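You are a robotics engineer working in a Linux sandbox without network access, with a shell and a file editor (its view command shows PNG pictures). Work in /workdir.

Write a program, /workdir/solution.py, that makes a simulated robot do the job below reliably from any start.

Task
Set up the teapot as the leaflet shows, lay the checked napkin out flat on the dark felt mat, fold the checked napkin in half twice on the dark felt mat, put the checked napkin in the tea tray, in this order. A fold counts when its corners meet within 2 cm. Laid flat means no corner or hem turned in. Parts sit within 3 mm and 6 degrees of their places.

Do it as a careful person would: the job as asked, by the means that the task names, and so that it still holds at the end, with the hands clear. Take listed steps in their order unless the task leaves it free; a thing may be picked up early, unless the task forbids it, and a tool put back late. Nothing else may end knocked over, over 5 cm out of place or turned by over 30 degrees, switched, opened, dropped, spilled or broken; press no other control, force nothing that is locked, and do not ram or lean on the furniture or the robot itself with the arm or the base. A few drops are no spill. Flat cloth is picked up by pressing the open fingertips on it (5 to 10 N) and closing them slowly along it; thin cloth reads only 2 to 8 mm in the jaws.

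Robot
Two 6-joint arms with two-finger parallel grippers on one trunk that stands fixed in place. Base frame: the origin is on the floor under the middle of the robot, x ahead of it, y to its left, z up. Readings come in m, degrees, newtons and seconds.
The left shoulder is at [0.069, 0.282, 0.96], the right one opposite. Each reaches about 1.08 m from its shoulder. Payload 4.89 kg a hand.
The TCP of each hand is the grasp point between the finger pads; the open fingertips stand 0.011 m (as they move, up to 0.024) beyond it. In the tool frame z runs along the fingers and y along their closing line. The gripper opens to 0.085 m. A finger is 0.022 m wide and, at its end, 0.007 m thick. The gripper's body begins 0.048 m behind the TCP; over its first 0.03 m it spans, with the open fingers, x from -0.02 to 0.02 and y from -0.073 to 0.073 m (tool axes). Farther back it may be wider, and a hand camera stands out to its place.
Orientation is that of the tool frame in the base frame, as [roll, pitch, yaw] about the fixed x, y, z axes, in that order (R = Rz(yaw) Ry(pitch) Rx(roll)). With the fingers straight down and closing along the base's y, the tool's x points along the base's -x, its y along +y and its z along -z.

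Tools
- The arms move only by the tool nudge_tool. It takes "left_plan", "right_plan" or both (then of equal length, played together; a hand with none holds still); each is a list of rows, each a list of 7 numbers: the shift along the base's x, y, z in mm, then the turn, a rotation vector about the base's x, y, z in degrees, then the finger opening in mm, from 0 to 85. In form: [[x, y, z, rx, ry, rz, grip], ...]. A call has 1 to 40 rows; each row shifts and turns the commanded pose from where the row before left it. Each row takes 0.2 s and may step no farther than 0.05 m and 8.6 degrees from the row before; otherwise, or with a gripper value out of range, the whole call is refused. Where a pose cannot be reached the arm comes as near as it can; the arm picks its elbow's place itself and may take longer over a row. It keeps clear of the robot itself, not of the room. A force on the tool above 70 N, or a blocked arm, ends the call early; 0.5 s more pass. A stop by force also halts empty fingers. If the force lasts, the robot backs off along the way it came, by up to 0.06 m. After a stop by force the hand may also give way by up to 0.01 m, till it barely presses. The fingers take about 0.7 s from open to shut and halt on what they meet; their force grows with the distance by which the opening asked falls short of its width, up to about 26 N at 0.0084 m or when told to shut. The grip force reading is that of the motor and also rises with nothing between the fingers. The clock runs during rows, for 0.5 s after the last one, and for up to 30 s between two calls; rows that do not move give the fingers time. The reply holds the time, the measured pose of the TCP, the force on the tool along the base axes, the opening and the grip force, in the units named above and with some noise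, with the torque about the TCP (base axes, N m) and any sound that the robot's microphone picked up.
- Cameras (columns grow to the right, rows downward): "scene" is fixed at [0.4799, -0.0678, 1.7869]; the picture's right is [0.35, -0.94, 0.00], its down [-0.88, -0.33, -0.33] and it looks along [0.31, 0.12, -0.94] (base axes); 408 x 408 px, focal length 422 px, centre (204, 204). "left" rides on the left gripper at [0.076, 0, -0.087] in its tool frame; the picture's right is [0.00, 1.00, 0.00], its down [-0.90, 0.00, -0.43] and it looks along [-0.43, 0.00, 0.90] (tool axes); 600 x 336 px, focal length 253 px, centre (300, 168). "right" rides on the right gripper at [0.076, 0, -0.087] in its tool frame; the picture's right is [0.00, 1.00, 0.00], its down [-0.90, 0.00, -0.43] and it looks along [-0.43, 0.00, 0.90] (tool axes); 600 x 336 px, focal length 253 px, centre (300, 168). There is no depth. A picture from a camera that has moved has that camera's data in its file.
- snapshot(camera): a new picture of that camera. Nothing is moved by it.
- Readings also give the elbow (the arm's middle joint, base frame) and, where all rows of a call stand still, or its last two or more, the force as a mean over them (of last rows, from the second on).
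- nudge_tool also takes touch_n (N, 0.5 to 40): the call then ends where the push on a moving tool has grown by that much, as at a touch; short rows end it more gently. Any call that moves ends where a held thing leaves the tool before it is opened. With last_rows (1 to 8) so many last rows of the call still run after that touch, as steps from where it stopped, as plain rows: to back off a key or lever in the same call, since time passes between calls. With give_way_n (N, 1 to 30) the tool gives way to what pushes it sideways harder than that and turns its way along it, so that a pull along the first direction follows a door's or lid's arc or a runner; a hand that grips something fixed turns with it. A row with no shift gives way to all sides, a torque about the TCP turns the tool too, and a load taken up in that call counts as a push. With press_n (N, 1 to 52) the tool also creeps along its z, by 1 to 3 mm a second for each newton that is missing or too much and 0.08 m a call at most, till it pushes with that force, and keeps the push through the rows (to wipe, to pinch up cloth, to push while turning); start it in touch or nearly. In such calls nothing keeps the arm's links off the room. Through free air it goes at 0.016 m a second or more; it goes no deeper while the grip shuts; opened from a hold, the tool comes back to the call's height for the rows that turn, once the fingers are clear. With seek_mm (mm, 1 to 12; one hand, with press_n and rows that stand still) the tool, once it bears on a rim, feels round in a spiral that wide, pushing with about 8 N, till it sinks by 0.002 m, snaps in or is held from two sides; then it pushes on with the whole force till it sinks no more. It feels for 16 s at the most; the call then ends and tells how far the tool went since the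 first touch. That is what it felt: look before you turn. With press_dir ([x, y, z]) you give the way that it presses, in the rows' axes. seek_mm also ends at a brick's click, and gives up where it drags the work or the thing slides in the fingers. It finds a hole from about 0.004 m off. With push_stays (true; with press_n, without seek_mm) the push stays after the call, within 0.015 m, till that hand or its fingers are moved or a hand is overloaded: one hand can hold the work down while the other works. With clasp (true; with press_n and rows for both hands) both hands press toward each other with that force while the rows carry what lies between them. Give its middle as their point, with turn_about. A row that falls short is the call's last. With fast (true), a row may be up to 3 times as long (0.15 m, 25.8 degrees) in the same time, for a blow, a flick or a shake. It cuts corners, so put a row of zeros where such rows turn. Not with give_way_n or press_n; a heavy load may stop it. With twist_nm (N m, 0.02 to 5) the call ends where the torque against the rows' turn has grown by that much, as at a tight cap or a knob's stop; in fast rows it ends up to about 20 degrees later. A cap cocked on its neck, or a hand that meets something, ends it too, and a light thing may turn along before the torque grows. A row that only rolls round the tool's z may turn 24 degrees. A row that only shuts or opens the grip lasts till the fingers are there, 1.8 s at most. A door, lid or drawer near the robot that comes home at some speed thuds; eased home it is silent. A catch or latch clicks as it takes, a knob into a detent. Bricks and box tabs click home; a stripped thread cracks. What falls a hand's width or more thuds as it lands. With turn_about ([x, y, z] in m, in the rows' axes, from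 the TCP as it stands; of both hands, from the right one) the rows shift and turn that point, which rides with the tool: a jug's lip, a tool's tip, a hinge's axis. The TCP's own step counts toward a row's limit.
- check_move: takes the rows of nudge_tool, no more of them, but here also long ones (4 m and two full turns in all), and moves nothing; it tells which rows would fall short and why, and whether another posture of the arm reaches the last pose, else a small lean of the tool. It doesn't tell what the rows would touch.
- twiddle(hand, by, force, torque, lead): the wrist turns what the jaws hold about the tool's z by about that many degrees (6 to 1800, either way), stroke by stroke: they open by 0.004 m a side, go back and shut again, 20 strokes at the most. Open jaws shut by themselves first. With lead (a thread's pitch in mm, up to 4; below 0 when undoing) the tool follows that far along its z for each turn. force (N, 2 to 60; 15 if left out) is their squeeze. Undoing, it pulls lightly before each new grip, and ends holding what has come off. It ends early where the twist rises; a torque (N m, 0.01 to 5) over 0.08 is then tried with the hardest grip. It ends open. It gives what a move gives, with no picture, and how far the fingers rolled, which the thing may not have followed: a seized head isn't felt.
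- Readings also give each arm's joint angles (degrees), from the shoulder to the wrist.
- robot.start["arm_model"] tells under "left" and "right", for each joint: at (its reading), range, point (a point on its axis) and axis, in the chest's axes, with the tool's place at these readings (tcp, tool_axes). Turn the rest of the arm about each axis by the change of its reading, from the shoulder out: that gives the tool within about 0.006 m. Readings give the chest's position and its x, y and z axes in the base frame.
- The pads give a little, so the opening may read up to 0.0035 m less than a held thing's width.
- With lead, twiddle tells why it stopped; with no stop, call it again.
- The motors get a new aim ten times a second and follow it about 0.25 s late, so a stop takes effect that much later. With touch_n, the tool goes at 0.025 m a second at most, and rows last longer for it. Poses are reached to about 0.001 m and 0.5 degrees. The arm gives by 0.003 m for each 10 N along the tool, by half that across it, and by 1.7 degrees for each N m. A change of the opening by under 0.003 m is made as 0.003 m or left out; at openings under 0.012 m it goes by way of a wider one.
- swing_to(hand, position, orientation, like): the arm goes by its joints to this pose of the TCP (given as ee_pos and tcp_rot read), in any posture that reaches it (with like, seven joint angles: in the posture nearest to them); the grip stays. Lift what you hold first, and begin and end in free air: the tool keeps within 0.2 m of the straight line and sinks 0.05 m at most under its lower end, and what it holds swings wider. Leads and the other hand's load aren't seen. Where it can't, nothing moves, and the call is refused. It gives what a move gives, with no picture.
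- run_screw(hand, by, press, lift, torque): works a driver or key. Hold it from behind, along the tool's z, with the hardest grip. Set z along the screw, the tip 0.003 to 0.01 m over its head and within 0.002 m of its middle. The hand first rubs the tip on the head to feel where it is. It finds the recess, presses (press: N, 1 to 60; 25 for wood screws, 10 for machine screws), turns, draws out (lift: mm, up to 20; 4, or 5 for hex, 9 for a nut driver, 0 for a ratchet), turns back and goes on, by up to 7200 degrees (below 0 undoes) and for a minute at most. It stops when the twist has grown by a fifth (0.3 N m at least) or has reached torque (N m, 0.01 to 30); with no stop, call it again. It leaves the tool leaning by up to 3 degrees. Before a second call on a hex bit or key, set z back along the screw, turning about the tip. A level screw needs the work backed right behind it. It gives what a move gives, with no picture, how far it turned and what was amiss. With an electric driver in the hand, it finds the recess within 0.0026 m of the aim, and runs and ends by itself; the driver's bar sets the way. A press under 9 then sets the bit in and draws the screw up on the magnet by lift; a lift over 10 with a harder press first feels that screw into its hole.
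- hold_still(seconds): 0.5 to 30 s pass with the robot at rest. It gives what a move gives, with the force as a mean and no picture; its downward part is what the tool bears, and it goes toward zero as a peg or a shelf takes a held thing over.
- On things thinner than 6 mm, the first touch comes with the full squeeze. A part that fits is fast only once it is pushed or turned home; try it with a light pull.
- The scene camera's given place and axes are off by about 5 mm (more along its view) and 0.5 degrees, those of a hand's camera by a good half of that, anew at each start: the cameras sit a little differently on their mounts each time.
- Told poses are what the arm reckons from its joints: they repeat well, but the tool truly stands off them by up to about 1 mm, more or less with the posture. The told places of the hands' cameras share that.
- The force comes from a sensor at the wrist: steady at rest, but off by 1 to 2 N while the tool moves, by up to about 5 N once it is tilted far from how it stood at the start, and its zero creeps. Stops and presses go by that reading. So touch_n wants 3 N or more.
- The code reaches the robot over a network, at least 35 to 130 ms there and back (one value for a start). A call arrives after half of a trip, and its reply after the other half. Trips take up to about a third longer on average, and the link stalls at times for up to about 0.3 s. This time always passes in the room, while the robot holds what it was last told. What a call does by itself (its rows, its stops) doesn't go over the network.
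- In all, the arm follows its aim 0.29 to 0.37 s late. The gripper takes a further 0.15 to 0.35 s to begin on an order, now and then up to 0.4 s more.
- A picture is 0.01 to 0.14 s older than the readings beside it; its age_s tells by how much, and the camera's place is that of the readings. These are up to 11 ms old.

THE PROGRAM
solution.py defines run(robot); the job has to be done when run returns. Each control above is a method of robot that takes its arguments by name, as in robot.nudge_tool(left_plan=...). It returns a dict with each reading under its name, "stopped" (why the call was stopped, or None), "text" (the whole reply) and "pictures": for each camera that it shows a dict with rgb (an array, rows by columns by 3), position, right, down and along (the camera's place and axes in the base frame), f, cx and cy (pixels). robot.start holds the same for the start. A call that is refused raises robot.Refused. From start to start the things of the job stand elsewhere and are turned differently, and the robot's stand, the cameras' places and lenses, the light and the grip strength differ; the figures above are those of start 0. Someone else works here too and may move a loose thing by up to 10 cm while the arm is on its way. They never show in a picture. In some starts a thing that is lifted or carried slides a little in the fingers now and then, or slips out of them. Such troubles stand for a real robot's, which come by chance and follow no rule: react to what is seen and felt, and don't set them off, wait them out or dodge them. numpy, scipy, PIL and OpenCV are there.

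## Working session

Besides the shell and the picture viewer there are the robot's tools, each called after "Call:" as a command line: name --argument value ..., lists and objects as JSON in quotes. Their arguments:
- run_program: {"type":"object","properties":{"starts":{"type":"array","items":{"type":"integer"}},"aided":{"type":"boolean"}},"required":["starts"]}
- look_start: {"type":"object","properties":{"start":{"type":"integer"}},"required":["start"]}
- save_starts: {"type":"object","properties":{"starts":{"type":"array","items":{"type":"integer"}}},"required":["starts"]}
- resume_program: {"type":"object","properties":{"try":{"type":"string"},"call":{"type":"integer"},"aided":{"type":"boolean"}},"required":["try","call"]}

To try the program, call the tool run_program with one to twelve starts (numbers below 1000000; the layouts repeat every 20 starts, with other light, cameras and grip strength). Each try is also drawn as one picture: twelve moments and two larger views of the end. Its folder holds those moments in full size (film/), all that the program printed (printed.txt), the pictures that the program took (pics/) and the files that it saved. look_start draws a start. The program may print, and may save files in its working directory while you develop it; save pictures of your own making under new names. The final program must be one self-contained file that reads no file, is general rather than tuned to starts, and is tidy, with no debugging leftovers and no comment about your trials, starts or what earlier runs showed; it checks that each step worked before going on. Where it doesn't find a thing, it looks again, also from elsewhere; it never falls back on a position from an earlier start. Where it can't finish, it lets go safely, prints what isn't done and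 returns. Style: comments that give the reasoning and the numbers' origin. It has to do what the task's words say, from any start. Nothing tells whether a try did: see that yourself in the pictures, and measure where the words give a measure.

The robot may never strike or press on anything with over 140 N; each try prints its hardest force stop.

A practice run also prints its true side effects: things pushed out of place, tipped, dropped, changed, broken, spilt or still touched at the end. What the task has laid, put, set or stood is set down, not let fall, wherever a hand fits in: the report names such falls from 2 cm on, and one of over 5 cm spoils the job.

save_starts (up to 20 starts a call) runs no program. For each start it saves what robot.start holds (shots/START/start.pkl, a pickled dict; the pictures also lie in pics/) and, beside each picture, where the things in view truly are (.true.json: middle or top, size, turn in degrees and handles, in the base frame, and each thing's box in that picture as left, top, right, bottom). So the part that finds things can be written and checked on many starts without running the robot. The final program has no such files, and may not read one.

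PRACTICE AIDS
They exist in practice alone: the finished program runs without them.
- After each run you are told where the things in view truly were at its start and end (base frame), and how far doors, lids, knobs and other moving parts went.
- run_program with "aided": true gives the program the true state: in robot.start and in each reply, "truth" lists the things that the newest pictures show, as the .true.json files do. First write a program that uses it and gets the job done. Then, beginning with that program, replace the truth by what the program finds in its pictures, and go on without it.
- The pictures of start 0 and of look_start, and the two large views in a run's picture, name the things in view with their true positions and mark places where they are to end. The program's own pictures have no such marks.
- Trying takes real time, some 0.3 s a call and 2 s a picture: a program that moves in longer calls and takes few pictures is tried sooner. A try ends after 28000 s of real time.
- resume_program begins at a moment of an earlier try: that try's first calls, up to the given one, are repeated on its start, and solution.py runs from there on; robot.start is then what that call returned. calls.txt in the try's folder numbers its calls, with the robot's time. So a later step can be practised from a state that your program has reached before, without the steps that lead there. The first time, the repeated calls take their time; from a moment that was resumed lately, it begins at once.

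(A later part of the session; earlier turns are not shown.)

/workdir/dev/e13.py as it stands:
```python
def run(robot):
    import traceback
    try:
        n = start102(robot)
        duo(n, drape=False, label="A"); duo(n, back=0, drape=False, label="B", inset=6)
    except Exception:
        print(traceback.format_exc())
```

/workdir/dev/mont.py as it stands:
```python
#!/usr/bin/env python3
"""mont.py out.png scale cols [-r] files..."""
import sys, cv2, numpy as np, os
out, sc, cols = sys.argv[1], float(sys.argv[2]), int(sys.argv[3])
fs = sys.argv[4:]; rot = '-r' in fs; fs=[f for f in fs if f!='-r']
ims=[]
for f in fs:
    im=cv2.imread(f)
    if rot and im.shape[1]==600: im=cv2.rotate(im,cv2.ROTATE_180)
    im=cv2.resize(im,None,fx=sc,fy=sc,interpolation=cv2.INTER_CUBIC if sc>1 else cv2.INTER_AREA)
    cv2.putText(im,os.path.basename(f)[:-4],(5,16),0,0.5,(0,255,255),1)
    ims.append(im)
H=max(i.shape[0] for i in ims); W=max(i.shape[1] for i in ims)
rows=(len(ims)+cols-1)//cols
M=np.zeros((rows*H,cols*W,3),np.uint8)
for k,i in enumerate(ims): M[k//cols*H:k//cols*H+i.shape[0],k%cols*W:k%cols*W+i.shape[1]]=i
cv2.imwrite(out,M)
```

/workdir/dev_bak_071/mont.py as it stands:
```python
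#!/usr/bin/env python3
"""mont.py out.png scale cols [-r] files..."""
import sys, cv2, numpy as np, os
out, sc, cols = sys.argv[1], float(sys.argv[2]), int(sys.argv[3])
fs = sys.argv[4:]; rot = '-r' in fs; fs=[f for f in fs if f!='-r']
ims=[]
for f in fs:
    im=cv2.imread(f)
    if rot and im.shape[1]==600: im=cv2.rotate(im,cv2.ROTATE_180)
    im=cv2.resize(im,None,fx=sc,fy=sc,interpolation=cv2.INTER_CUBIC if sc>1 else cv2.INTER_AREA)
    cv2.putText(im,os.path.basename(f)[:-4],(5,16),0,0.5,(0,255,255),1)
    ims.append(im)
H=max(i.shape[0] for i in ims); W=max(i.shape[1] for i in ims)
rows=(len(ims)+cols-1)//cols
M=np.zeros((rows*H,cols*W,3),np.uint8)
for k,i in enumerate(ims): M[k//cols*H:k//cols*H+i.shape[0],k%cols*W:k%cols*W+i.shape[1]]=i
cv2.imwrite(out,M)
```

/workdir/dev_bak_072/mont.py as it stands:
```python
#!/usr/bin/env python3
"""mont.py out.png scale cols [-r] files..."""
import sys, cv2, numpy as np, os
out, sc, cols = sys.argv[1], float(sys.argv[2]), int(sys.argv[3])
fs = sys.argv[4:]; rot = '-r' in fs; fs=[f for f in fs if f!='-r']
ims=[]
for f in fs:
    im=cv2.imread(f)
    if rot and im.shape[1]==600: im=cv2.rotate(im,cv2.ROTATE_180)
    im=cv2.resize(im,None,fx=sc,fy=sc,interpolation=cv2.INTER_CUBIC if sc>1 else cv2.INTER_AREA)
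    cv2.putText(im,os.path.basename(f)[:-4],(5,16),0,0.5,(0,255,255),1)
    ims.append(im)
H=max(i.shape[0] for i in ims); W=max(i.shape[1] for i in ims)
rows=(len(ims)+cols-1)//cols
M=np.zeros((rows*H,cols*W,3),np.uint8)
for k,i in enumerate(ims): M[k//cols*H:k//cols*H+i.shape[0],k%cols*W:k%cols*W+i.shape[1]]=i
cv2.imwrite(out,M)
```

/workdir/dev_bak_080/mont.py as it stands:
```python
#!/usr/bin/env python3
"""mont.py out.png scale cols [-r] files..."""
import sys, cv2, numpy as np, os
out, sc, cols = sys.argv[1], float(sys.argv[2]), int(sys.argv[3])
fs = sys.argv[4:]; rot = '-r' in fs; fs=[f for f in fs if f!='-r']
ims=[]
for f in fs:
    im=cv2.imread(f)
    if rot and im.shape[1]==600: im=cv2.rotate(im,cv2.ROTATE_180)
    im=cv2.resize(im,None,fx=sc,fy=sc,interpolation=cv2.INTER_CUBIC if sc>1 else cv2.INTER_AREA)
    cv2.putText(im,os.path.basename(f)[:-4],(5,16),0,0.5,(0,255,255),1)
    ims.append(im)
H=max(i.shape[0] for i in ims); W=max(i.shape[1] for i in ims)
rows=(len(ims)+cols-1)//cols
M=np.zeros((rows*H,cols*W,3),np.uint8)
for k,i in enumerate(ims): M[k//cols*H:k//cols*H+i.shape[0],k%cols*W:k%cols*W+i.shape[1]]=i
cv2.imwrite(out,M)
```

```bash
cd /workdir/dev; cat f2x.py; cat t.sh; cat res.sh; cat cy.py; cat e8.py; cat dbg.py
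```

```text
def pic(rig, label):
    _seen[0] += 1
    b = rig.robot.snapshot(camera="right")
    ib = b["pictures"]["right"]["rgb"][::-1, ::-1, ::-1]
    cv2.imwrite("%02d_%s.png" % (_seen[0], label), cv2.resize(np.ascontiguousarray(ib[70:200, 170:430]), None, fx=1.54, fy=1.54, interpolation=cv2.INTER_CUBIC))
    t = truth_of(b).get("checked napkin")
    K = np.array(t["own_corners"])
    print(_seen[0], label, "w %.1f" % rig.right.opening, "top", t["top_z"], (K * 1000).round().astype(int).tolist(), rig.right.force)
def crease(n, point, yaw, spans=(48, 20), press=8):
    R = n.right
    for span in spans:
        pose = n.on_cloth(R, point + 0.006 * toward(yaw), span, yaw, 0).raised(4 * MM)
        R.set_grip(span); n.table.travel(R, pose.raised(0.012))
        R.go(pose, speed=0.05, rest=1)
        n.rig.nudge({R: [[0] * 6 + [span]] * 8}, press_n=press, press_dir=[0, 0, -1])
        R.go(pose.raised(0.012), speed=0.08)
def trial(n, point, yaw, span=48, lean=10, inset=2.5, slide=0, press=5, creased=False, label="t", undo=True):
    R, rig = n.right, n.rig
    print("==", label, dict(span=span, lean=lean, inset=inset, slide=slide, press=press, creased=creased))
    if creased: crease(n, point, yaw)
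    pose = n.on_edge(R, point, yaw, span, lean, inset * MM)
    R.set_grip(span); n.lower({R: pose}); pic(rig, label + "low")
    k = int(np.ceil(slide / 2))
    rows = [[0] * 6 + [span]] * 5 + [[*(-slide / max(k, 1) * toward(yaw)), 0, 0, 0, span]] * k + [[0] * 6 + [span]]
    rig.nudge({R: rows}, press_n=press, press_dir=[0, 0, -1], push_stays=True); pic(rig, label + "down")
    widths = np.linspace(span, 17, int((span - 17) / 4) + 1)
    rig.nudge({R: [[0] * 6 + [span]] * 2 + [[0] * 6 + [w] for w in widths[1:]] + [[0] * 6 + [17]] * 3}, press_n=press, press_dir=[0, 0, -1])
    pic(rig, label + "w17")
    R.grip = 0
    rig.nudge({R: [[0, 0, 4, 0, 0, 0, 17], [0] * 6 + [17]]})
    n.shut(R); pic(rig, label + "shut")
    if undo: n.unpinch([R], span)
def halved_frame(n):
    sheet = n.look(n.mat.p + (-0.02, 0.02, 0), 0.36, n.right)
    frame, half = sheet.box()
    across = frame.R[:, 0] * np.sign(frame.R[:, 0] @ toward(n.slant))
    return frame.p - half[0] * across, across, np.cross(UP, across)
def pic2(rig, label):
    _seen[0] += 1
    ims = []
    for cam in "right", "left":
        b = rig.robot.snapshot(camera=cam)
        ib = b["pictures"][cam]["rgb"][::-1, ::-1, ::-1]
        ims.append(cv2.resize(np.ascontiguousarray(ib[70:190, 190:410]), None, fx=1.45, fy=1.45, interpolation=cv2.INTER_CUBIC))
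    cv2.imwrite("%02d_%s.png" % (_seen[0], label), np.vstack(ims))
    t = truth_of(b).get("checked napkin")
    K = np.array(t["own_corners"])
    print(_seen[0], label, "w %.1f %.1f" % (rig.right.opening, rig.left.opening), "top", t["top_z"], (K * 1000).round().astype(int).tolist(), rig.right.force, "D", (np.linalg.norm(K[:, None] - K, axis=2).max() * 1000).round())
def duo(n, back=9, span=48, lean=10, inset=2.5, linset=1.3, slide=0, press=5, creased=False, shift=5, low=17, lift=4, drape=True, label="t"):
    L, R, rig = n.left, n.right, n.rig
    print("==", label, dict(back=back, span=span, lean=lean, inset=inset, slide=slide, press=press, creased=creased, low=low, lift=lift))
    sheet = n.look(n.mat.p + (-0.02, 0.02, 0), 0.36, R)
    frame, half = sheet.box()
    across = frame.R[:, 0] * np.sign(frame.R[:, 0] @ toward(n.slant)); yaw = heading(across)
    fold, hem = frame.p - half[0] * across, frame.p + half[0] * across
    if back: n.slide_top(fold + 0.035 * across, yaw, 70, -back * MM)
    fold += shift * MM * np.cross(UP, across)
    if creased: crease(n, fold, yaw)
    poses = {R: n.on_edge(R, fold, yaw, span, lean, inset * MM), L: n.on_edge(L, hem, heading(-across), span, 17, linset * MM)}
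    rig.set_grips({h: span for h in poses}); n.lower(poses)
    P = dict(press_n=press, press_dir=[0, 0, -1])
    k = int(np.ceil(slide / 2)); z = [0] * 6
    rig.nudge({h: [z + [span]] * 5 + [[*(-slide / max(k, 1) * toward(yaw) * (h is R)), 0, 0, 0, span]] * k + [z + [span]] for h in poses}, push_stays=True, **P); pic2(rig, label + "down")
    widths = np.linspace(span, low, int((span - low) / 4) + 1); m = len(widths) // 2
    rig.nudge({h: [z + [span]] * 2 + [z + [w] for w in widths[1:m + 1]] + [z + [widths[m]]] for h in poses}, push_stays=True, **P); pic2(rig, label + "half")
    rig.nudge({h: [z + [widths[m]]] + [z + [w] for w in widths[m + 1:]] + [z + [low]] * 3 for h in poses}, **P); pic2(rig, label + "low")
    for h in poses: h.grip = 0
    rig.nudge({h: [[0, 0, lift, 0, 0, 0, low], z + [low]] for h in poses}); pic2(rig, label + "lift")
    ok = n.shut(*poses); pic2(rig, label + "shut")
    if drape and ok:
        middle = n.mat.p - (0, 0.045 + 0.3 * n.mat.p[1], 0)
        n.drape(middle, 0); n.look(middle, 0.29)
    elif not drape: n.unpinch(n.hands, span)
def start102(robot):
    table, rig, L, R, n = begin(robot, "082_start102")
    table.level[L], table.level[R] = 0.74288, 0.74385
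    table.park(L)
    return n
#!/bin/bash
# t.sh 'python statements'
cat > /workdir/dev/e13.py <<EOT
def run(robot):
    import traceback
    try:
        n = start102(robot)
        $1
    except Exception:
        print(traceback.format_exc())
EOT
cd /workdir/dev; ./mk.sh dbg.py cy.py f2x.py e13.py
#!/bin/bash
d=$(ls -d /workdir/runs/* | tail -1); echo $d; cut -c1-200 $d/log.txt; cd $d; python /workdir/dev/mont.py /workdir/v/a.png ${1:-0.5} ${2:-4} $(ls [0-9]*_*.png | sort)
def begin(robot, run):
    table = load_state(robot, "/workdir/runs/%s/state.pkl" % run); rig = table.rig
    for h in rig.hands: h.grip = min(85, round(h.opening)) if h.opening > 6 else 0
    _RIG[:] = [None, rig]
    return table, rig, rig.left, rig.right, Napkin(table)
def K(rig):
    return np.array(truth_of(rig.robot.snapshot(camera="scene"))["checked napkin"]["own_corners"])
class TimeUp(Exception): pass
_nudge = Rig.nudge
LIMIT = 1100
def _limited(self, plans, **o):
    if self.reading["time_s"] > LIMIT: raise TimeUp()
    return _nudge(self, plans, **o)
Rig.nudge = _limited
def run(robot):
    import traceback
    rig = Rig(robot); table = Table(rig)
    try:
        table.survey()
        TeaSet(table).set_up()
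        save_state(table)
        print("TEA DONE", rig.reading["time_s"])
        Napkin(table).finish()
        print("ALL DONE", rig.reading["time_s"])
        table.park()
    except (Stuck, TimeUp) as e:
        print("STUCK", repr(e))
    except Exception:
        print(traceback.format_exc())


np.set_printoptions(suppress=True, precision=4, linewidth=200)
def truth_of(reply):
    out = {}
    for t in reply.get("truth") or []:
        out.setdefault(t["name"] + ("_top" if "top" in t else ""), t)
    return out
def shot(rig, cam, name):
    r = rig.robot.snapshot(camera=cam)
    cv2.imwrite(f"{name}.png", r["pictures"][cam]["rgb"][:, :, ::-1])
    import pickle
    r["last"] = {k: v for k, v in rig.reading.items() if k != "pictures"}
    pickle.dump(r, open(f"{name}.pkl", "wb"))
    return r
def state(hand, label=""):
    r = hand.rig.reading
    n = hand.name
    print(label, n, "p", hand.pose.p, "F", r[n + "_contact_force"], "T", r[n + "_ft_torque"], "w %.1f" % hand.opening, "gf", r[n + "_gripper_force"], r.get("stopped"), "t", r["time_s"])
def note(*words):
    def f(w):
        if isinstance(w, (float, np.floating)): return round(float(w), 3)
        if isinstance(w, tuple): return " ".join(str(f(x)) for x in w)
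        return w
    print(*[f(w) for w in words])
def save_state(table, name="state.pkl"):
    import pickle
    rig = table.rig
    pickle.dump(dict(start=rig.robot.start if not hasattr(rig, "start0") else rig.start0, cast=rig.cast,
                     hands={h.name: (h.mount.p, h.mount.R, h.cast, table.level[h], h.grip) for h in rig.hands},
                     place={t.name: (p.p, p.R) for t, p in table.place.items()}, shift=table.scene_shift, front=table.front), open(name, "wb"))
def load_state(robot, path):
    import pickle
    d = pickle.load(open(path, "rb"))
    class Stub: start = d["start"]
    rig = Rig(Stub); rig.robot = robot; rig.start0 = d["start"]; rig.cast = d["cast"]
    rig.reading = robot.hold_still(seconds=0.5)
    table = Table(rig)
    for h in rig.hands:
        p, R, h.cast, table.level[h], h.grip = d["hands"][h.name]; h.mount = Pose(p, R)
    things = {t.name: t for t in (MAT, TRAY, WARMER, *PARTS)}
    table.place.update({things[n]: Pose(*v) for n, v in d["place"].items()})
    table.scene_shift, table.front = d["shift"], d["front"]
    return table
def nap(rig, label, cam="scene"):
    r = shot(rig, cam, label)
    t = truth_of(r).get("checked napkin")
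    print(label, None if t is None else {k: v for k, v in t.items() if k not in ("name", "box", "corners")})
    return t
_seen = [0]
_RIG = []
_snap0 = Hand.picture
def _picture(self):
    r = self.rig.robot.snapshot(camera=self.name); _RIG[:] = [r, self.rig]
    return r["pictures"][self.name]
Hand.picture = _picture
def seen(label, sh):
    import pickle
    _seen[0] += 1; name = "%02d%s" % (_seen[0], label)
    r, rig = _RIG
    t = truth_of(r).get("checked napkin")
    v = sh.view; c = sh.middle if sh.found and label != "close" else at(sh.low + np.array(sh.mask.shape) * MM / 2, sh.z)
    half = 200 if label != "close" else 100; sc = 200 / half
    s = np.arange(-half, half, 1 / sc) * MM
    X, Y = np.meshgrid(-s, -s, indexing="ij")
    im = v.sample(v.rgb, v.pixel(np.dstack([c[0] + X, c[1] + Y, 0 * X + sh.z])))[:, :, ::-1].copy()
    def px(q): return (int((c[1] - q[1] + half * MM) / MM * sc), int((c[0] - q[0] + half * MM) / MM * sc))
    if sh.found:
        for p, cut in zip(sh.outline[::3], sh.cut[::3]): cv2.circle(im, px(p), 0, (0, 0, 255) if cut else (255, 255, 0), -1)
        for k in sh.corners():
            col = (0, 255, 0) if k.true else (0, 255, 255)
            cv2.line(im, px(k.p), px(k.p - 0.015 * k.inward), col, 2 if k.true else 1)
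            if k.score > 0.4: cv2.putText(im, "%d" % (k.score * 100), px(k.p - 0.02 * k.inward + (0, 0.015, 0)), 0, 0.45, col, 1)
    if t and "own_corners" in t:
        K = np.array(t["own_corners"])
        for k, p in enumerate(K):
            q = v.on_level(v.pixel(p), sh.z); cv2.circle(im, px(q), 7, (255, 0, 0), 1); cv2.putText(im, str(k), px(q + (-0.012, -0.008, 0)), 0, 0.4, (255, 0, 0), 1)
        D = np.linalg.norm(K[:, None] - K, axis=2) / MM
        print(name, "t", rig.reading["time_s"], "open", t["lies_open"], "top", t["top_z"], "K", (K * 1000).round().astype(int).tolist(), "near", np.sort(D, 1)[:, 1].max().round(), "all", D.max().round())
    cv2.imwrite(name + ".png", im)
    pickle.dump(dict(rgb=v.rgb, f=v.f, c=v.centre, cam=(v.camera.p, v.camera.R), grip=None if v.gripper is None else (v.gripper.p, v.gripper.R), opening=v.opening, cast=v.cast, low=sh.low, shape=sh.mask.shape, z=sh.z, t=t), open(name + ".pkl", "wb"))

def snap(label, *cams):
    rig = _RIG[1]
    for cam in cams or ("scene",):
        _seen[0] += 1; name = "%02d%s" % (_seen[0], label)
        r = rig.robot.snapshot(camera=cam)
        im = r["pictures"][cam]["rgb"][:, :, ::-1]
        if cam == "scene": im = cv2.resize(im[90:330, 70:310], (400, 400), interpolation=cv2.INTER_CUBIC)
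        else: im = im[::-1, ::-1][:, 100:500]
        cv2.imwrite(name + ".png", im)
        t = truth_of(r).get("checked napkin")
        if t and "own_corners" in t and cam == (cams or ("scene",))[0]:
            print(name, "t", rig.reading["time_s"], "open", t["lies_open"], "K", (np.array(t["own_corners"]) * 1000).round().astype(int).tolist(), "tips", [(tips(h) * 1000).round().astype(int).tolist() for h in rig.hands], "w", [round(h.opening, 1) for h in rig.hands])
import builtins, sys
_log = open("log.txt", "w") if __name__ != "lib" and "lib" not in sys.modules else sys.stdout
def print(*a, **k):
    builtins.print(*a, file=_log, flush=True)
    if a and str(a[0]).startswith(("TEA DONE", "ALL DONE", "STUCK", "starting on", "Traceback")): builtins.print(*a)
```

```bash
cd /workdir/dev; sed -n 258,372p p6_napkin.py
```

```text
            paths[hand] = [pose.raised(4 * MM) for pose in self.along(hand, line)]
            hand.grip = 0
        self.lower({hand: start for hand, (start, _) in paths.items()})
        self.rig.go(paths, speed=0.025, rest=1)
        self.press(paths, 6)
        self.rig.go({hand: [end.raised(0.05)] for hand, (_, end) in paths.items()}, speed=0.1)

    def is_open(self, sheet):
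        """A full square on the mat; a turned-in hem leaves a gap between the outline and its corners."""
        corners = sheet.square()
        ring = (np.array([corners[k].p[:2] for k in (0, 1, 3, 2)]) / MM).astype(np.float32)
        gap = max(cv2.pointPolygonTest(ring, tuple(point), True) for point in sheet.outline[::3, :2] / MM) * MM
        inside = np.abs(self.mat.into(sheet.outline)[:, :2]).max() < MAT_HALF * MM
        note("flat?", sheet.share, gap, inside, [int(100 * c.score) for c in corners], [int(sheet.bluntness(c) / MM) for c in corners], sheet.cut.sum())
        return sheet.share > 0.955 and gap < 13 * MM and inside

    def flatten(self):
        sheet = self.see(self.find())
        if sheet.share < 0.9 or self.stubborn:
            self.stubborn = False
            self.take_hem(sheet)
            self.lay()
            sheet = self.see(self.mat.p)
        swept = False
        # Each stroke has to open it further, else it only presses creases into what is folded.
        for way, least in zip((-1, 1) * 4, (0.55, 0.7, 0.88, 0.92, 0.93, 0.94, 0.95, 0.95)):
            if sheet.share < least:
                break
            # A tip that stands up hardly shows from above, so all four are brushed once in any case.
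            if self.is_open(sheet) and not (swept and sheet.pointed()):
                corners, swept = sheet.square(), True
                for pair in corners[:2], corners[2:]:
                    self.sweep(sheet, pair)
                sheet = self.see(sheet.middle)
            if self.is_open(sheet) and sheet.pointed():
                return sheet
            sheet = self.see(self.smooth(sheet, way))
        self.stubborn = True
        raise Setback("it does not come out flat")

    def smooth(self, sheet, way):
        """Draws the near (-1) or the far (1) corners out to where those of a flat napkin would be.
        What trails comes out smooth; a hem that is turned under unrolls by half of the way drawn."""
        corners = sheet.square()
        near, far = corners[:2], corners[2:]
        if max(way * (corner.p - self.mat.p)[0] for corner in (far if way > 0 else near)) > NAPKIN / 2 + 0.018:
            way = -way  # there is no room on the mat that way, and pushing would pleat it
        led = far if way > 0 else near
        across = sum(left.p - right.p for left, right in (near, far))
        along = sum(b.p - a.p for a, b in zip(near, far))
        yaw = np.clip((heading(along) + heading(across) - 90) / 2, -4, 4)
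        extent = np.ptp(sheet.outline @ toward(yaw))
        lack = max(NAPKIN - min(extent, *(apart(a.p, b.p) for a, b in zip(near, far))), 0)
        hem = np.mean([corner.p for corner in led], axis=0)
        middle = hem + way * (2 * lack + 0.012 - NAPKIN / 2) * toward(yaw) - self.mat.p
        frame = upright(at(self.mat.p + np.clip(middle, (-0.026, -0.018, 0), (0.022, 0.018, 0)), sheet.z), yaw)
        lines = {}
        for hand, corner in zip(self.hands, led):
            # A tip that is turned in would keep a crease where it is pressed.
            deeper = 0 if corner.true else 0.018 * unit(sheet.middle - corner.p)
            start = corner.p + 0.024 * unit(corner.inward + unit(sheet.middle - corner.p))
            goal = frame.out((way * (NAPKIN / 2 - 0.017), hand.side * (NAPKIN / 2 - 0.016), 0))
            lines[hand] = start + deeper, goal + deeper
        note("smooth", way, yaw, lack, frame.p, [b - a for a, b in lines.values()])
        self.stroke(lines)
        return frame.p

    def gets_at(self, hand, corner):
        return self.pinch_pose(hand, corner.p + 0.034 * corner.inward, heading(corner.inward), 42) is not None

    def farthest(self, hand, near, *held):
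        """Looks round `near` for the corner that lies farthest from the held points."""
        sheet = self.see(near, 0.34, hand)
        return sheet.extreme(np.min([np.linalg.norm((sheet.outline - point)[:, :2], axis=1) for point in held], axis=0))

    def take_hem(self, sheet):
        """Gets two neighbouring corners of a crumpled napkin into the hands.

        Drawn out by one corner it makes a kite, whose tail is the opposite corner. Hung from
        both it makes a triangle, whose tip is a neighbour of each.
        """
        left, right = self.hands
        corners = [corner for corner in sheet.corners() if self.gets_at(left, corner)]
        if not corners or self.balked or self.table.ground(sheet.middle) > self.table.ground(self.mat.p):
            self.fetch(sheet)
        if sheet.share > 0.9 * 4 * np.prod(sheet.box()[1]) / NAPKIN ** 2 and sheet.share < 0.6:
            # Still neatly folded, and both folds leave loose corners ahead on the left.
            tail, bites = max(corners, key=lambda corner: corner.p @ toward(70)), DEEP_BITES
        else:
            # What sticks out farthest is more often a corner than a fold.
            tail, bites = max(corners, key=lambda corner: corner.score + apart(corner.p, sheet.middle) / 0.3), BITES
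        for _ in range(5):
            self.table.park(right)
            self.balked = True
            _, inset = self.take_corner(left, tail, bites)
            self.balked = False
            self.draw_out()
            head = tips(left)
            tail, bites = self.farthest(right, head - 0.29 * toward(90), head), BITES
            note("kite", apart(tail.p, head), inset, tail.score)
            # From one corner the kite is 33 to 38 cm long, from two corners or a hem 31 cm at the
            # most. Its tail is a corner all the same, so that is the one to try next.
            if apart(tail.p, head) + inset > 0.32:
                break
            self.let_go(left)
        else:
            raise Setback("what was taken for a corner was none")
        self.carry({left: [left.pose.moved(-0.02 * toward(90))]})
        tail, other = self.take_corner(right, tail, BITES)
        # The tips hang 18 cm down. They touch at a flat angle and trail for as far again; else
        # the lower one stays turned under, and pinching the upper one creases it for good.
        self.hang(0, min(apart(tail.p, head) + 0.02, np.sqrt(2) * NAPKIN - inset - 0.012) - other, 0.02,
                  [(-0.05, 0.23, 10), (0.17, 0.21, 30)], [(0.165, 0.187, 30), (0.01, 0.147, 25), (-0.13, 0.035, 5), (-0.175, 0.012, 0)])
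        ends = tips(left), tips(right)
        self.let_go(left)
```

```bash
cd /workdir/dev; cat p5_sheet.py
```

```text
# ---------------------------------------------------------------- seeing the napkin
# Measured on the napkin lying flat: a 278 mm square with seven stripes each way, 12 mm wide.
# The outer stripes run 14 mm from two neighbouring hems and 25 mm from the other two.

NAPKIN = 278 * MM
PITCH = NAPKIN / 7
MARGINS = (14.3, 25.5)


class Corner:
    """A point of the outline; `inward` halves its angle. `score` (up to 1) tells how well the
    stripes there fit a true corner."""

    def __init__(self, p, inward, score=0.0):
        self.p, self.inward, self.score = p, inward, score

    @property
    def true(self):
        return self.score > 0.75


def corner_patterns(steps):
    """How red a corner is along its two hems, for each pair of margins and small errors in them."""
    def stripes(margin):
        return ramp(np.abs(wrap(steps - margin, PITCH / MM)), 8, 4)

    patterns = []
    for a, b, off_a, off_b in itertools.product(MARGINS, MARGINS, (-2.5, 0, 2.5), (-2.5, 0, 2.5)):
        pattern = np.add.outer(stripes(a + off_a), stripes(b + off_b)).ravel()
        patterns.append(unit(pattern - pattern.mean()))
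    return np.array(patterns)


class Sheet:
    """The napkin in one picture, redrawn in 1 mm cells as seen from straight above."""

    STEPS = np.arange(3, 37, 1.5)
    PATTERNS = corner_patterns(STEPS)

    def __init__(self, view, low, high, z):
        self.view, self.low, self.z = view, np.array(low[:2]), z
        x, y = np.meshgrid(np.arange(low[0], high[0], MM), np.arange(low[1], high[1], MM), indexing="ij")
        self.grid = np.dstack([x, y])
        pixels = view.pixel(np.dstack([x, y, np.full(x.shape, z)]))
        # Tints (red, blue) against the felt: cream (0.06, -0.13), stripe (0.22, -0.14), table
        # (-0.14, -0.18), tray (0.21, -0.35). Glare washes them out, but only the cloth glares in red.
        red, blue = view.tint()
        fit = np.maximum(ramp(red - blue, 0.07, 0.19) * ramp(blue, -0.29, -0.21),
                         ramp(view.smooth[..., 0], 215, 235) * ramp(blue, -0.2, -0.12) * ramp(red, -0.08, -0.03))
        blind = cv2.dilate(view.hidden().astype(np.uint8), np.ones((5, 5)))
        self.blind = view.sample(blind, pixels) > 0
        self.red = np.clip(view.sample(red.astype(np.float32), pixels), 0.06, 0.4)
        cloth = (view.sample(fit.astype(np.float32), pixels) > 0.5) & ~self.blind
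        cloth = ndimage.binary_fill_holes(ndimage.binary_closing(ndimage.binary_opening(cloth), iterations=2))
        labels, count = ndimage.label(cloth)
        # Only the napkin has both cream and deep red in it.
        cream, crossings = (np.bincount(labels[part], minlength=count + 2)[1:] for part in (self.red < 0.12, self.red > 0.3))
        likeness = np.minimum(cream / 10, crossings)
        self.found = likeness.max() > 60
        self.mask = labels == likeness.argmax() + 1
        if self.found:
            line = max(cv2.findContours(self.mask.astype(np.uint8), cv2.RETR_EXTERNAL, cv2.CHAIN_APPROX_NONE)[0], key=len)
            run = np.r_[0, np.cumsum(np.linalg.norm(np.diff(line[:, 0], axis=0), axis=1))]
            cells = line[np.searchsorted(run, np.arange(run[-1])), 0, ::-1]  # one for each millimetre
            self.outline = self.sharpened(ndimage.gaussian_filter1d(self.points(cells), 1.0, axis=0, mode="wrap"))
            self.middle = self.points(np.argwhere(self.mask)).mean(0)
            self.share = cv2.contourArea(self.outline[:, :2].astype(np.float32)) / NAPKIN ** 2
            unseen = ndimage.binary_dilation(np.pad(self.blind[1:-1, 1:-1], 1, constant_values=True), iterations=3)
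            self.cut = unseen[tuple(cells.T)]

    def points(self, cells):
        return np.c_[self.low + cells * MM, np.full(len(cells), self.z)]

    def sharpened(self, line):
        """Blur spreads the bright cloth's tint by a pixel or two; its edge is where the colour changes fastest."""
        outward = unit(np.cross(np.roll(line, -4, 0) - np.roll(line, 4, 0), UP))
        outward *= np.sign(((line - line.mean(0)) * outward).sum())
        steps = np.arange(-6, 3.1, 0.5) * MM
        colours = self.view.sample(self.view.smooth, self.view.pixel(line[:, None] + steps[:, None] * outward[:, None]))
        slope = ndimage.uniform_filter1d(np.linalg.norm(colours[:, 4:] - colours[:, :-4], axis=2), 7, axis=0, mode="wrap")
        return line + ndimage.uniform_filter1d(steps[2:-2][slope.argmax(1)], 7, mode="wrap")[:, None] * outward

    def values(self, image, points):
        return ndimage.map_coordinates(image.astype(np.float32), ((points[..., :2] - self.low) / MM).T, order=1).T

    def hems_meet(self, index, start, end):
        """Where the outline would come to a point if it ran on as it does from `start` to `end` mm
        before and after this index, and the two hems' directions from there."""
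        sides = [self.outline.take(index + way * np.arange(start, end), axis=0, mode="wrap") for way in (-1, 1)]
        hems = [unit(side[-4:].mean(0) - side[:4].mean(0)) for side in sides]
        back_to_tip = np.linalg.lstsq(np.c_[hems[0], -hems[1]], sides[1].mean(0) - sides[0].mean(0), rcond=None)[0]
        return sides[0].mean(0) + back_to_tip[0] * hems[0], hems

    def tip(self, corner):
        """Where this corner of an open napkin ends, if it lies flat."""
        return self.hems_meet(np.linalg.norm(self.outline - corner.p, axis=1).argmin(), 35, 90)[0]

    def bluntness(self, corner):
        """How much of the tip is missing there."""
        tip = self.tip(corner)
        return max(((tip - self.outline) @ unit(tip - self.middle)).min(), 0)

    def pointed(self):
        """Whether an open napkin shows all four tips. Blur and curl take up to 8 mm off one."""
        return max(map(self.bluntness, self.square())) < 8.5 * MM

    def corner(self, index):
        """The outline at this index, taken for a corner."""
        point = self.outline[index]
        near = np.argwhere(self.mask & (np.linalg.norm(self.grid - point[:2], axis=2) < 35 * MM))
        best = Corner(point, unit(self.points(near).mean(0) - point))
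        for length in (16, 28):  # a hem may soon vanish under another layer
            tip, hems = self.hems_meet(index, 4, length)
            if abs(hems[0] @ hems[1]) > 0.45:
                continue
            patch = tip + MM * (self.STEPS[:, None, None] * hems[0] + self.STEPS[None, :, None] * hems[1])
            red = (self.values(self.red, patch) * self.values(self.mask, patch)).ravel()
            score = (self.PATTERNS @ unit(red - red.mean())).max() - 20 * max(apart(tip, point) - 3 * MM, 0)
            if score > max(best.score, 0.5):
                best = Corner(tip, unit(hems[0] + hems[1]), score)
        return best

    def corners(self):
        """The outline's sharp outward bends, the likeliest true corner first."""
        back, ahead = (unit(np.roll(self.outline, way, 0) - self.outline) for way in (18, -18))
        sharp = (back * ahead).sum(1)
        peaks = (sharp == ndimage.maximum_filter1d(sharp, 21, mode="wrap")) & (sharp > -0.7)
        peaks &= self.values(self.mask, self.outline + 4 * MM * unit(back + ahead)) > 0.5
        peaks &= ~ndimage.maximum_filter1d(self.cut, 25, mode="wrap")
        return sorted(map(self.corner, np.flatnonzero(peaks)), key=lambda corner: -corner.score)

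    def extreme(self, measure):
        """The corner at which `measure`, one value for each point of the outline, is greatest."""
        blunt = self.corner(int(measure.argmax()))
        return max([blunt, *(corner for corner in self.corners() if apart(corner.p, blunt.p) < 15 * MM)],
                   key=lambda corner: corner.score)

    def square(self):
        """The four corners of a napkin that lies more or less open: near left, near right, far left, far right."""
        return [self.extreme(self.outline @ toward(self.squared().yaw + turn)) for turn in (135, -135, 45, -45)]

    def box(self):
        """The tightest rectangle round the outline: its frame, with x along the shorter side,
        and its half sides."""
        middle, sides, angle = cv2.minAreaRect((self.outline[:, :2] / MM).astype(np.float32))
        return upright(at(np.array(middle) * MM, self.z), angle + 90 * (sides[0] > sides[1])), np.sort(sides) * MM / 2

    def squared(self):
        """That rectangle's frame with x along the side that points most nearly ahead."""
        frame = self.box()[0]
        return upright(frame.p, wrap(frame.yaw, 90))

    def stripes(self, origin, yaw):
        """How far from `origin` the stripes run, toward `yaw` and to the left of that, give or take
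        whole pitches; and how clear they are there: 0.33 to 0.37 on smooth cloth."""
        steps = np.arange(10, 86, 1.5) * MM
        grid = np.stack(np.meshgrid(steps, steps, 0, indexing="ij"), -1)[:, :, 0]
        window = np.sqrt(np.outer(*[np.hanning(len(steps))] * 2))
        waves = []
        for turn in range(-12, 13, 2):
            red = self.values(self.red, upright(origin, yaw + turn).out(grid))
            red = (red - np.average(red, weights=window)) * window
            waves.append([red.sum(1), red.sum(0)] @ np.exp(2j * np.pi * steps / PITCH) / np.linalg.norm(red) / len(steps))
        best = max(waves, key=lambda wave: np.abs(wave).sum())
        return np.angle(best) / (2 * np.pi) * PITCH % PITCH, np.abs(best).min()

    def margins(self):
        """How far the outer stripes of an open napkin run from its right and from its far hem."""
        frame = upright(self.middle, self.squared().yaw + 90)
        found = self.stripes(frame.out((-1.5 * PITCH, -1.5 * PITCH, 0)), frame.yaw)[0]  # two pitches in from that corner
        note("margins", found / MM)
        return np.where(found < np.mean(MARGINS) * MM, *MARGINS) * MM

    def shortfall(self, outward, margins):
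        """How far the top layer of a twice folded napkin ends short of the others at the corner
        that points about `outward`: square to the last fold, and along it. Cream does not show
        on cream, so it goes by the stripes."""
        yaw = outward + wrap(self.box()[0].yaw - outward + 45, 90)
        reach = self.outline @ toward(yaw)
        near = self.outline[reach > reach.max() - 0.025]
        tip = at(sum(way * (near @ way).max() for way in (toward(yaw - 45), toward(yaw + 45))), self.z)
        found, clearness = self.stripes(tip, yaw + 135)
        short = (found - margins + 8 * MM) % PITCH - 8 * MM
        note("short", short / MM, clearness)
        return np.maximum(short, 0) if clearness > 0.24 else np.full(2, PITCH)
```

```bash
cd /workdir/dev; ./t.sh 'duo(n, inset=6, label="a")'
```

```text
2286 ../solution.py
```

Call:
resume_program --try "082_start102" --call 309 --aided true

```text
start 102: the program ran to its end; ended at 682 s after 49 calls; force stops 0; side effects: none; picture: runs/085_start102/film.png
truly, at the start (base frame, m): tealight glass middle [0.927, -0.132, 0.749], turned 135.0 degrees; tealight middle [0.686, -0.18, 0.751], turned -68.0 degrees; warmer cross middle [0.661, -0.021, 0.75], turned 125.0 degrees; teapot middle [0.962, -0.008, 0.781], turned 20.0 degrees; tea infuser middle [0.807, -0.158, 0.773], turned 4.0 degrees; teapot lid middle [0.793, -0.004, 0.759], turned -169.0 degrees; checked napkin middle [0.885, 0.279, 0.758], its own corners [[0.853, 0.394, 0.741], [0.839, 0.276, 0.743], [0.888, 0.16, 0.741], [0.915, 0.322, 0.741]], 32% lying open; dark felt mat top [0.828, -0.03, 0.743], turned 180.0 degrees; tea tray top [0.843, -0.36, 0.746], turned 180.0 degrees; tea tray middle [0.843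, -0.36, 0.752], turned -90.0 degrees; tea warmer middle [0.971, -0.36, 0.768], turned -90.0 degrees
truly, at the end (base frame, m): tealight glass middle [0.971, -0.36, 0.758], turned 120.0 degrees; tealight middle [0.97, -0.36, 0.764], turned -99.0 degrees; warmer cross middle [0.97, -0.36, 0.789], turned 90.0 degrees; teapot middle [0.971, -0.36, 0.834], turned -89.0 degrees; tea infuser middle [0.972, -0.361, 0.852], turned -12.0 degrees; teapot lid middle [0.973, -0.361, 0.891], turned 166.0 degrees; checked napkin middle [0.835, -0.07, 0.746], its own corners [[0.904, -0.009, 0.744], [0.906, -0.006, 0.744], [0.895, 0.001, 0.751], [0.896, -0.009, 0.744]], 27% lying open; dark felt mat top [0.828, -0.03, 0.743], turned 180.0 degrees; tea tray top [0.843, -0.36, 0.746], turned 180.0 degrees; tea tray middle [0.843, -0.36, 0.752], turned -90.0 degrees; tea set leaflet middle [1.184, -0.063, 0.873], turned -90.0 degrees; tea warmer middle [0.971, -0.36, 0.768], turned -90.0 degrees
```

```bash
cd /workdir/dev; ./res.sh 1 5 | grep -v close
```

```text
/workdir/runs/085_start102
== a {'back': 9, 'span': 48, 'lean': 10, 'inset': 6, 'slide': 0, 'press': 5, 'creased': False, 'low': 17, 'lift': 4}
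01look t 615.5 open 0.53 top 0.753 K [[741, 133, 746], [960, -37, 744], [962, -42, 749], [745, 129, 746]] near 7.0 all 282.0
edge right [0.6436 1.397  2.2816]
edge left [-2.1142 -1.9496 -1.3002]
4 adown w 48.1 48.5 top 0.753 [[741, 133, 746], [960, -37, 744], [959, -41, 749], [746, 128, 747]] [-1.  -0.6  5.1] D 279.0
5 ahalf w 29.6 30.0 top 0.758 [[749, 129, 746], [955, -35, 744], [956, -41, 749], [754, 124, 747]] [-0.4 -0.1  5.7] D 268.0
6 alow w 17.3 17.3 top 0.764 [[754, 125, 746], [952, -38, 744], [951, -40, 747], [758, 119, 746]] [-1.6  0.4  5. ] D 257.0
7 alift w 16.7 16.7 top 0.765 [[756, 127, 746], [952, -38, 744], [951, -40, 747], [760, 121, 746]] [-0.5 -0.4  0.8] D 257.0
shut [('right', 2.1, 22.8), ('left', 2.9, 24.6)]
8 ashut w 2.1 2.9 top 0.768 [[763, 126, 745], [944, -38, 744], [943, -38, 748], [766, 120, 745]] [ 0.2 -0.6  1.4] D 244.0
09drape t 664.6 open 0.1 K [[958, -7, 752], [960, -10, 752], [985, -1, 767], [957, -12, 757]] tips [[952, -12, 878], [952, -122, 879]] w [2.9, 2.1]
10look t 681.9 open 0.27 top 0.767 K [[904, -9, 744], [906, -6, 744], [895, 1, 751], [896, -9, 744]] near 12.0 all 15.0
```

View /workdir/v/a.png

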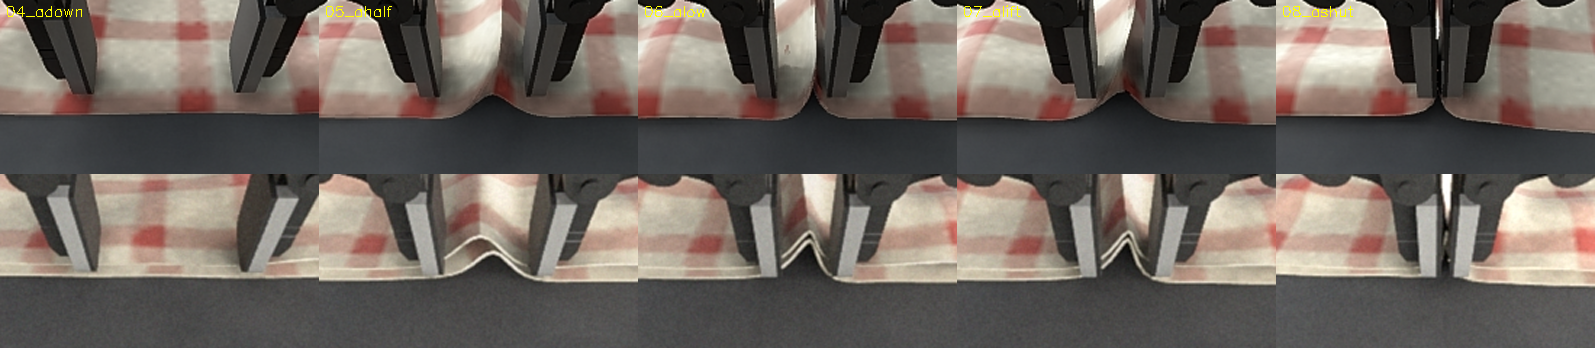

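```bash
cd /workdir/dev; ./t.sh 'duo(n, span=62, inset=5, lift=3, label="b")'
```

```text
2286 ../solution.py
```

Call:
resume_program --try "082_start102" --call 309 --aided true

```text
start 102: the program ran to its end; ended at 681 s after 49 calls; force stops 0; side effects: none; picture: runs/086_start102/film.png
truly, at the start (base frame, m): tealight glass middle [0.927, -0.132, 0.749], turned 135.0 degrees; tealight middle [0.686, -0.18, 0.751], turned -68.0 degrees; warmer cross middle [0.661, -0.021, 0.75], turned 125.0 degrees; teapot middle [0.962, -0.008, 0.781], turned 20.0 degrees; tea infuser middle [0.807, -0.158, 0.773], turned 4.0 degrees; teapot lid middle [0.793, -0.004, 0.759], turned -169.0 degrees; checked napkin middle [0.885, 0.279, 0.758], its own corners [[0.853, 0.394, 0.741], [0.839, 0.276, 0.743], [0.888, 0.16, 0.741], [0.915, 0.322, 0.741]], 32% lying open; dark felt mat top [0.828, -0.03, 0.743], turned 180.0 degrees; tea tray top [0.843, -0.36, 0.746], turned 180.0 degrees; tea tray middle [0.843, -0.36, 0.752], turned -90.0 degrees; tea warmer middle [0.971, -0.36, 0.768], turned -90.0 degrees
truly, at the end (base frame, m): tealight glass middle [0.971, -0.36, 0.758], turned 120.0 degrees; tealight middle [0.97, -0.36, 0.764], turned -99.0 degrees; warmer cross middle [0.97, -0.36, 0.789], turned 90.0 degrees; teapot middle [0.971, -0.36, 0.834], turned -89.0 degrees; tea infuser middle [0.972, -0.361, 0.852], turned -12.0 degrees; teapot lid middle [0.973, -0.361, 0.891], turned 166.0 degrees; checked napkin middle [0.832, -0.066, 0.747], its own corners [[0.903, -0.002, 0.744], [0.905, -0.013, 0.745], [0.888, 0.005, 0.751], [0.879, 0.01, 0.745]], 27% lying open; dark felt mat top [0.828, -0.03, 0.743], turned 180.0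 degrees; tea tray top [0.843, -0.36, 0.746], turned 180.0 degrees; tea tray middle [0.843, -0.36, 0.752], turned -90.0 degrees; tea set leaflet middle [1.184, -0.063, 0.873], turned -90.0 degrees; tea warmer middle [0.971, -0.36, 0.768], turned -90.0 degrees
```

```bash
cd /workdir/dev; ./res.sh 1 5 | grep -v close
```

```text
/workdir/runs/086_start102
== b {'back': 9, 'span': 62, 'lean': 10, 'inset': 5, 'slide': 0, 'press': 5, 'creased': False, 'low': 17, 'lift': 3}
01look t 615.5 open 0.53 top 0.753 K [[741, 133, 746], [960, -37, 744], [962, -42, 749], [745, 129, 746]] near 7.0 all 282.0
edge right [0.2673 0.6767 1.9916]
edge left [-2.3048 -1.8779 -1.232 ]
4 bdown w 62.3 62.3 top 0.753 [[741, 132, 746], [959, -38, 744], [958, -43, 750], [746, 127, 747]] [-0.1 -0.7  5. ] D 279.0
5 bhalf w 37.2 37.6 top 0.767 [[751, 126, 745], [951, -31, 744], [952, -36, 748], [757, 121, 746]] [ 0.  -0.3  4.5] D 258.0
6 blow w 16.3 17.3 top 0.768 [[759, 120, 746], [944, -27, 744], [944, -29, 747], [765, 114, 746]] [-0.2 -0.5  4.9] D 238.0
7 blift w 16.0 16.7 top 0.769 [[759, 120, 746], [944, -27, 744], [945, -28, 747], [765, 115, 746]] [ 0.1 -0.2  0.1] D 238.0
shut [('right', 2.5, 36.4), ('left', 2.1, 36.2)]
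8 bshut w 2.5 2.1 top 0.772 [[761, 121, 746], [944, -27, 744], [944, -28, 747], [778, 115, 744]] [0.4 0.  0.1] D 236.0
09drape t 664.0 open 0.11 K [[973, -2, 754], [986, -17, 753], [997, 4, 778], [974, 4, 776]] tips [[953, -11, 878], [952, -122, 878]] w [2.1, 2.5]
10look t 681.2 open 0.27 top 0.775 K [[903, -2, 744], [905, -13, 745], [888, 5, 751], [879, 10, 745]] near 12.0 all 35.0
```

View /workdir/v/a.png

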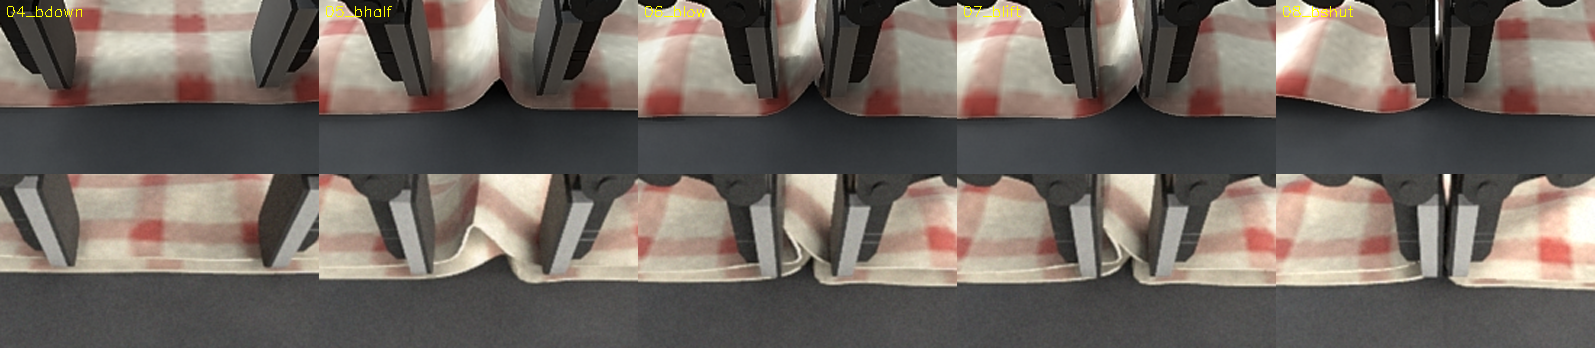

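```bash
cd /workdir/dev; cat f8.py; ls /workdir/runs | tail -80 | tr '\n' ' '; python f8.py 082; 
```

```text
import re,ast,glob,sys,numpy as np
np.set_printoptions(suppress=True,precision=1,linewidth=200)
rows=[]
for f in sorted(sum([glob.glob(f'/workdir/runs/{r}_*/log.txt') for r in sys.argv[1:]],[])):
    L=open(f).read().split('\n'); st=None
    for i,l in enumerate(L):
        m=re.match(r'(\d+)(\w+) t ([\d.]+) .*?K (\[\[.*?\]\])( tips (\[\[.*?\]\]))?( w (\[.*?\]))?',l)
        if not m: continue
        K=np.array(ast.literal_eval(m[4]),float)
        if m[2]=='close': Kc=K
        if m[2]=='look' and st is None: Kf=K
        if m[2]=='f2':
            T=np.array(ast.literal_eval(m[6]),float); a=T[0]-T[1]; a[2]=0; span=np.linalg.norm(a); a/=span; b=np.array([a[1],-a[0],0])
            o=np.argsort(Kc@b); idx=[]
            for pair in (o[:2],o[2:]):
                mv=(Kc-Kf)[pair]@a; top,low=pair[np.argsort(mv)]; idx+= [low,top]
            P0=Kc[idx]; near=P0[:2].mean(0); far=P0[2:].mean(0)
            off=((near+far)/2-T[0])@b; tilt=(near-far)@a
            P1=K[idx]; moved=(P1-P0)@b; movea=(P1-P0)@a
            st=1; name=f.split('/')[-2].replace('_start','/')+'#'+m[1]; w=m[8]
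        elif m[2]=='drape' and st:
            Td=np.array(ast.literal_eval(m[6]),float); Pd=K[idx]; wd=m[8]
            hang=(Pd[:2].mean(0)-Pd[2:].mean(0))
        elif m[2]=='look' and st:
            st=None
            P=K[idx]; D=np.linalg.norm(P[:,None]-P,axis=2).max()
            if D<30:
                sk=P[:2].mean(0)-P[2:].mean(0)
                rows.append((sk[1],tilt,sk[0],off,hang[1],hang[2]))
                print(name.ljust(10),'skew %.1f'%sk[1],'pred %.1f'%tilt,'hang',hang,'len %.1f off %.1f'%(sk[0],off),'span',round(span),w,wd,'moved',moved,movea,'dz',Td[0,2]-Td[1,2],'spand',round(np.linalg.norm(Td[0]-Td[1])))
rows=np.array(rows); np.set_printoptions(precision=2); print(rows.mean(0),rows.std(0)); print(np.corrcoef(rows.T))
065_start4 065_start5 065_start7 065_start8 066_start8 067_start0 068_start0 069_start0 069_start10 069_start11 069_start14 069_start16 069_start17 069_start18 069_start19 069_start3 069_start5 069_start7 069_start8 070_start18 071_start0 071_start21 071_start22 071_start23 071_start24 071_start26 071_start27 071_start29 071_start32 071_start33 071_start35 071_start8 072_start25 072_start30 072_start31 072_start32 072_start34 072_start36 072_start37 072_start38 072_start39 072_start42 072_start44 072_start49 073_start37 074_start38 075_start40 075_start43 075_start45 075_start46 075_start47 075_start48 075_start50 075_start51 075_start53 075_start54 075_start55 075_start64 076_start55 077_start55 078_start55 079_start55 080_start55 081_start55 082_start100 082_start101 082_start102 082_start103 082_start104 082_start105 082_start106 082_start107 082_start108 082_start109 082_start110 082_start111 083_start102 084_start102 085_start102 086_start102 082/100#19 skew 1.0 pred -8.6 hang [-23.5   7.   -8.5] len 0.0 off -3.7 span 114 [2.4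, 1.8] [2.4, 1.8] moved [ 19.6  18.2 -13.5 -14.3] [5.1 3.6 0.1 3.6] dz -2.0 spand 115
082/101#18 skew 1.5 pred -16.2 hang [-15.5  -0.5  -3. ] len -2.0 off -1.0 span 115 [3.2, 2.4] [2.8, 2.4] moved [ 18.7  11.3 -14.6 -13.8] [ 4.6 -0.6 -7.7 -7. ] dz -1.0 spand 116
082/103#18 skew 10.0 pred -11.6 hang [-14.   13.5  -5.5] len -2.0 off 0.5 span 113 [2.8, 1.7] [2.8, 1.7] moved [ 14.3   8.3 -14.4 -17.2] [ 2.  -3.3 -3.4 -3.3] dz -3.0 spand 113
082/104#21 skew 15.0 pred -12.9 hang [-26.  15.  -7.] len -5.5 off 0.7 span 114 [2.3, 1.7] [2.3, 1.7] moved [ 27.   13.3 -12.2 -16.6] [13.6  5.4 -3.4 -4. ] dz 1.0 spand 115
082/105#45 skew 5.5 pred -7.4 hang [-28.5  13.5  -5.5] len 0.0 off -5.8 span 115 [2.6, 1.6] [2.6, 1.6] moved [21.9 19.  -8.3 -6.9] [ 8.3  7.1 -7.2 -7.3] dz -2.0 spand 115
082/107#18 skew -2.5 pred -18.2 hang [-23.   -4.   -3.5] len -1.0 off 1.7 span 112 [4.4, 2.7] [4.1, 2.7] moved [ 15.1  13.7 -14.5 -14.4] [ 4.2  5.7 -6.3 -4.9] dz -1.0 spand 112
082/108#18 skew 3.5 pred -11.8 hang [-29.5   7.   -2.5] len 0.0 off -1.3 span 115 [3.2, 2.0] [3.2, 2.0] moved [ 15.1  16.  -13.5 -14.2] [ 4.   6.1 -1.3 -0.5] dz -1.0 spand 114
082/109#21 skew 8.5 pred -11.4 hang [-47.5  10.5  -8.5] len -6.0 off -1.5 span 115 [2.1, 2.1] [2.1, 2.1] moved [ 17.8  20.7 -14.9 -14.9] [-0.8  3.7 -3.2 -3.2] dz -1.0 spand 115
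082/111#19 skew -0.5 pred -12.5 hang [-25.    1.   -9.5] len -0.5 off -0.8 span 112 [3.1, 2.3] [2.7, 2.3] moved [ 18.7  15.9  -9.8 -12.6] [  4.5   4.7 -10.   -8.4] dz 0.0 spand 112
[  4.67 -12.29  -1.89  -1.25   7.    -5.94] [5.31 3.16 2.2  2.2  6.45 2.44]
[[ 1.    0.31 -0.71  0.1   0.88 -0.18]
 [ 0.31  1.    0.16 -0.81  0.71 -0.47]
 [-0.71  0.16  1.   -0.38 -0.38  0.28]
 [ 0.1  -0.81 -0.38  1.   -0.32  0.21]
 [ 0.88  0.71 -0.38 -0.32  1.   -0.28]
 [-0.18 -0.47  0.28  0.21 -0.28  1.  ]]
```

```bash
cd /workdir/dev; ./t.sh 'duo(n, inset=3.5, lift=3, drape=False, label="c"); duo(n, back=0, inset=3.5, lift=3, label="d")'
```

```text
2286 ../solution.py
```

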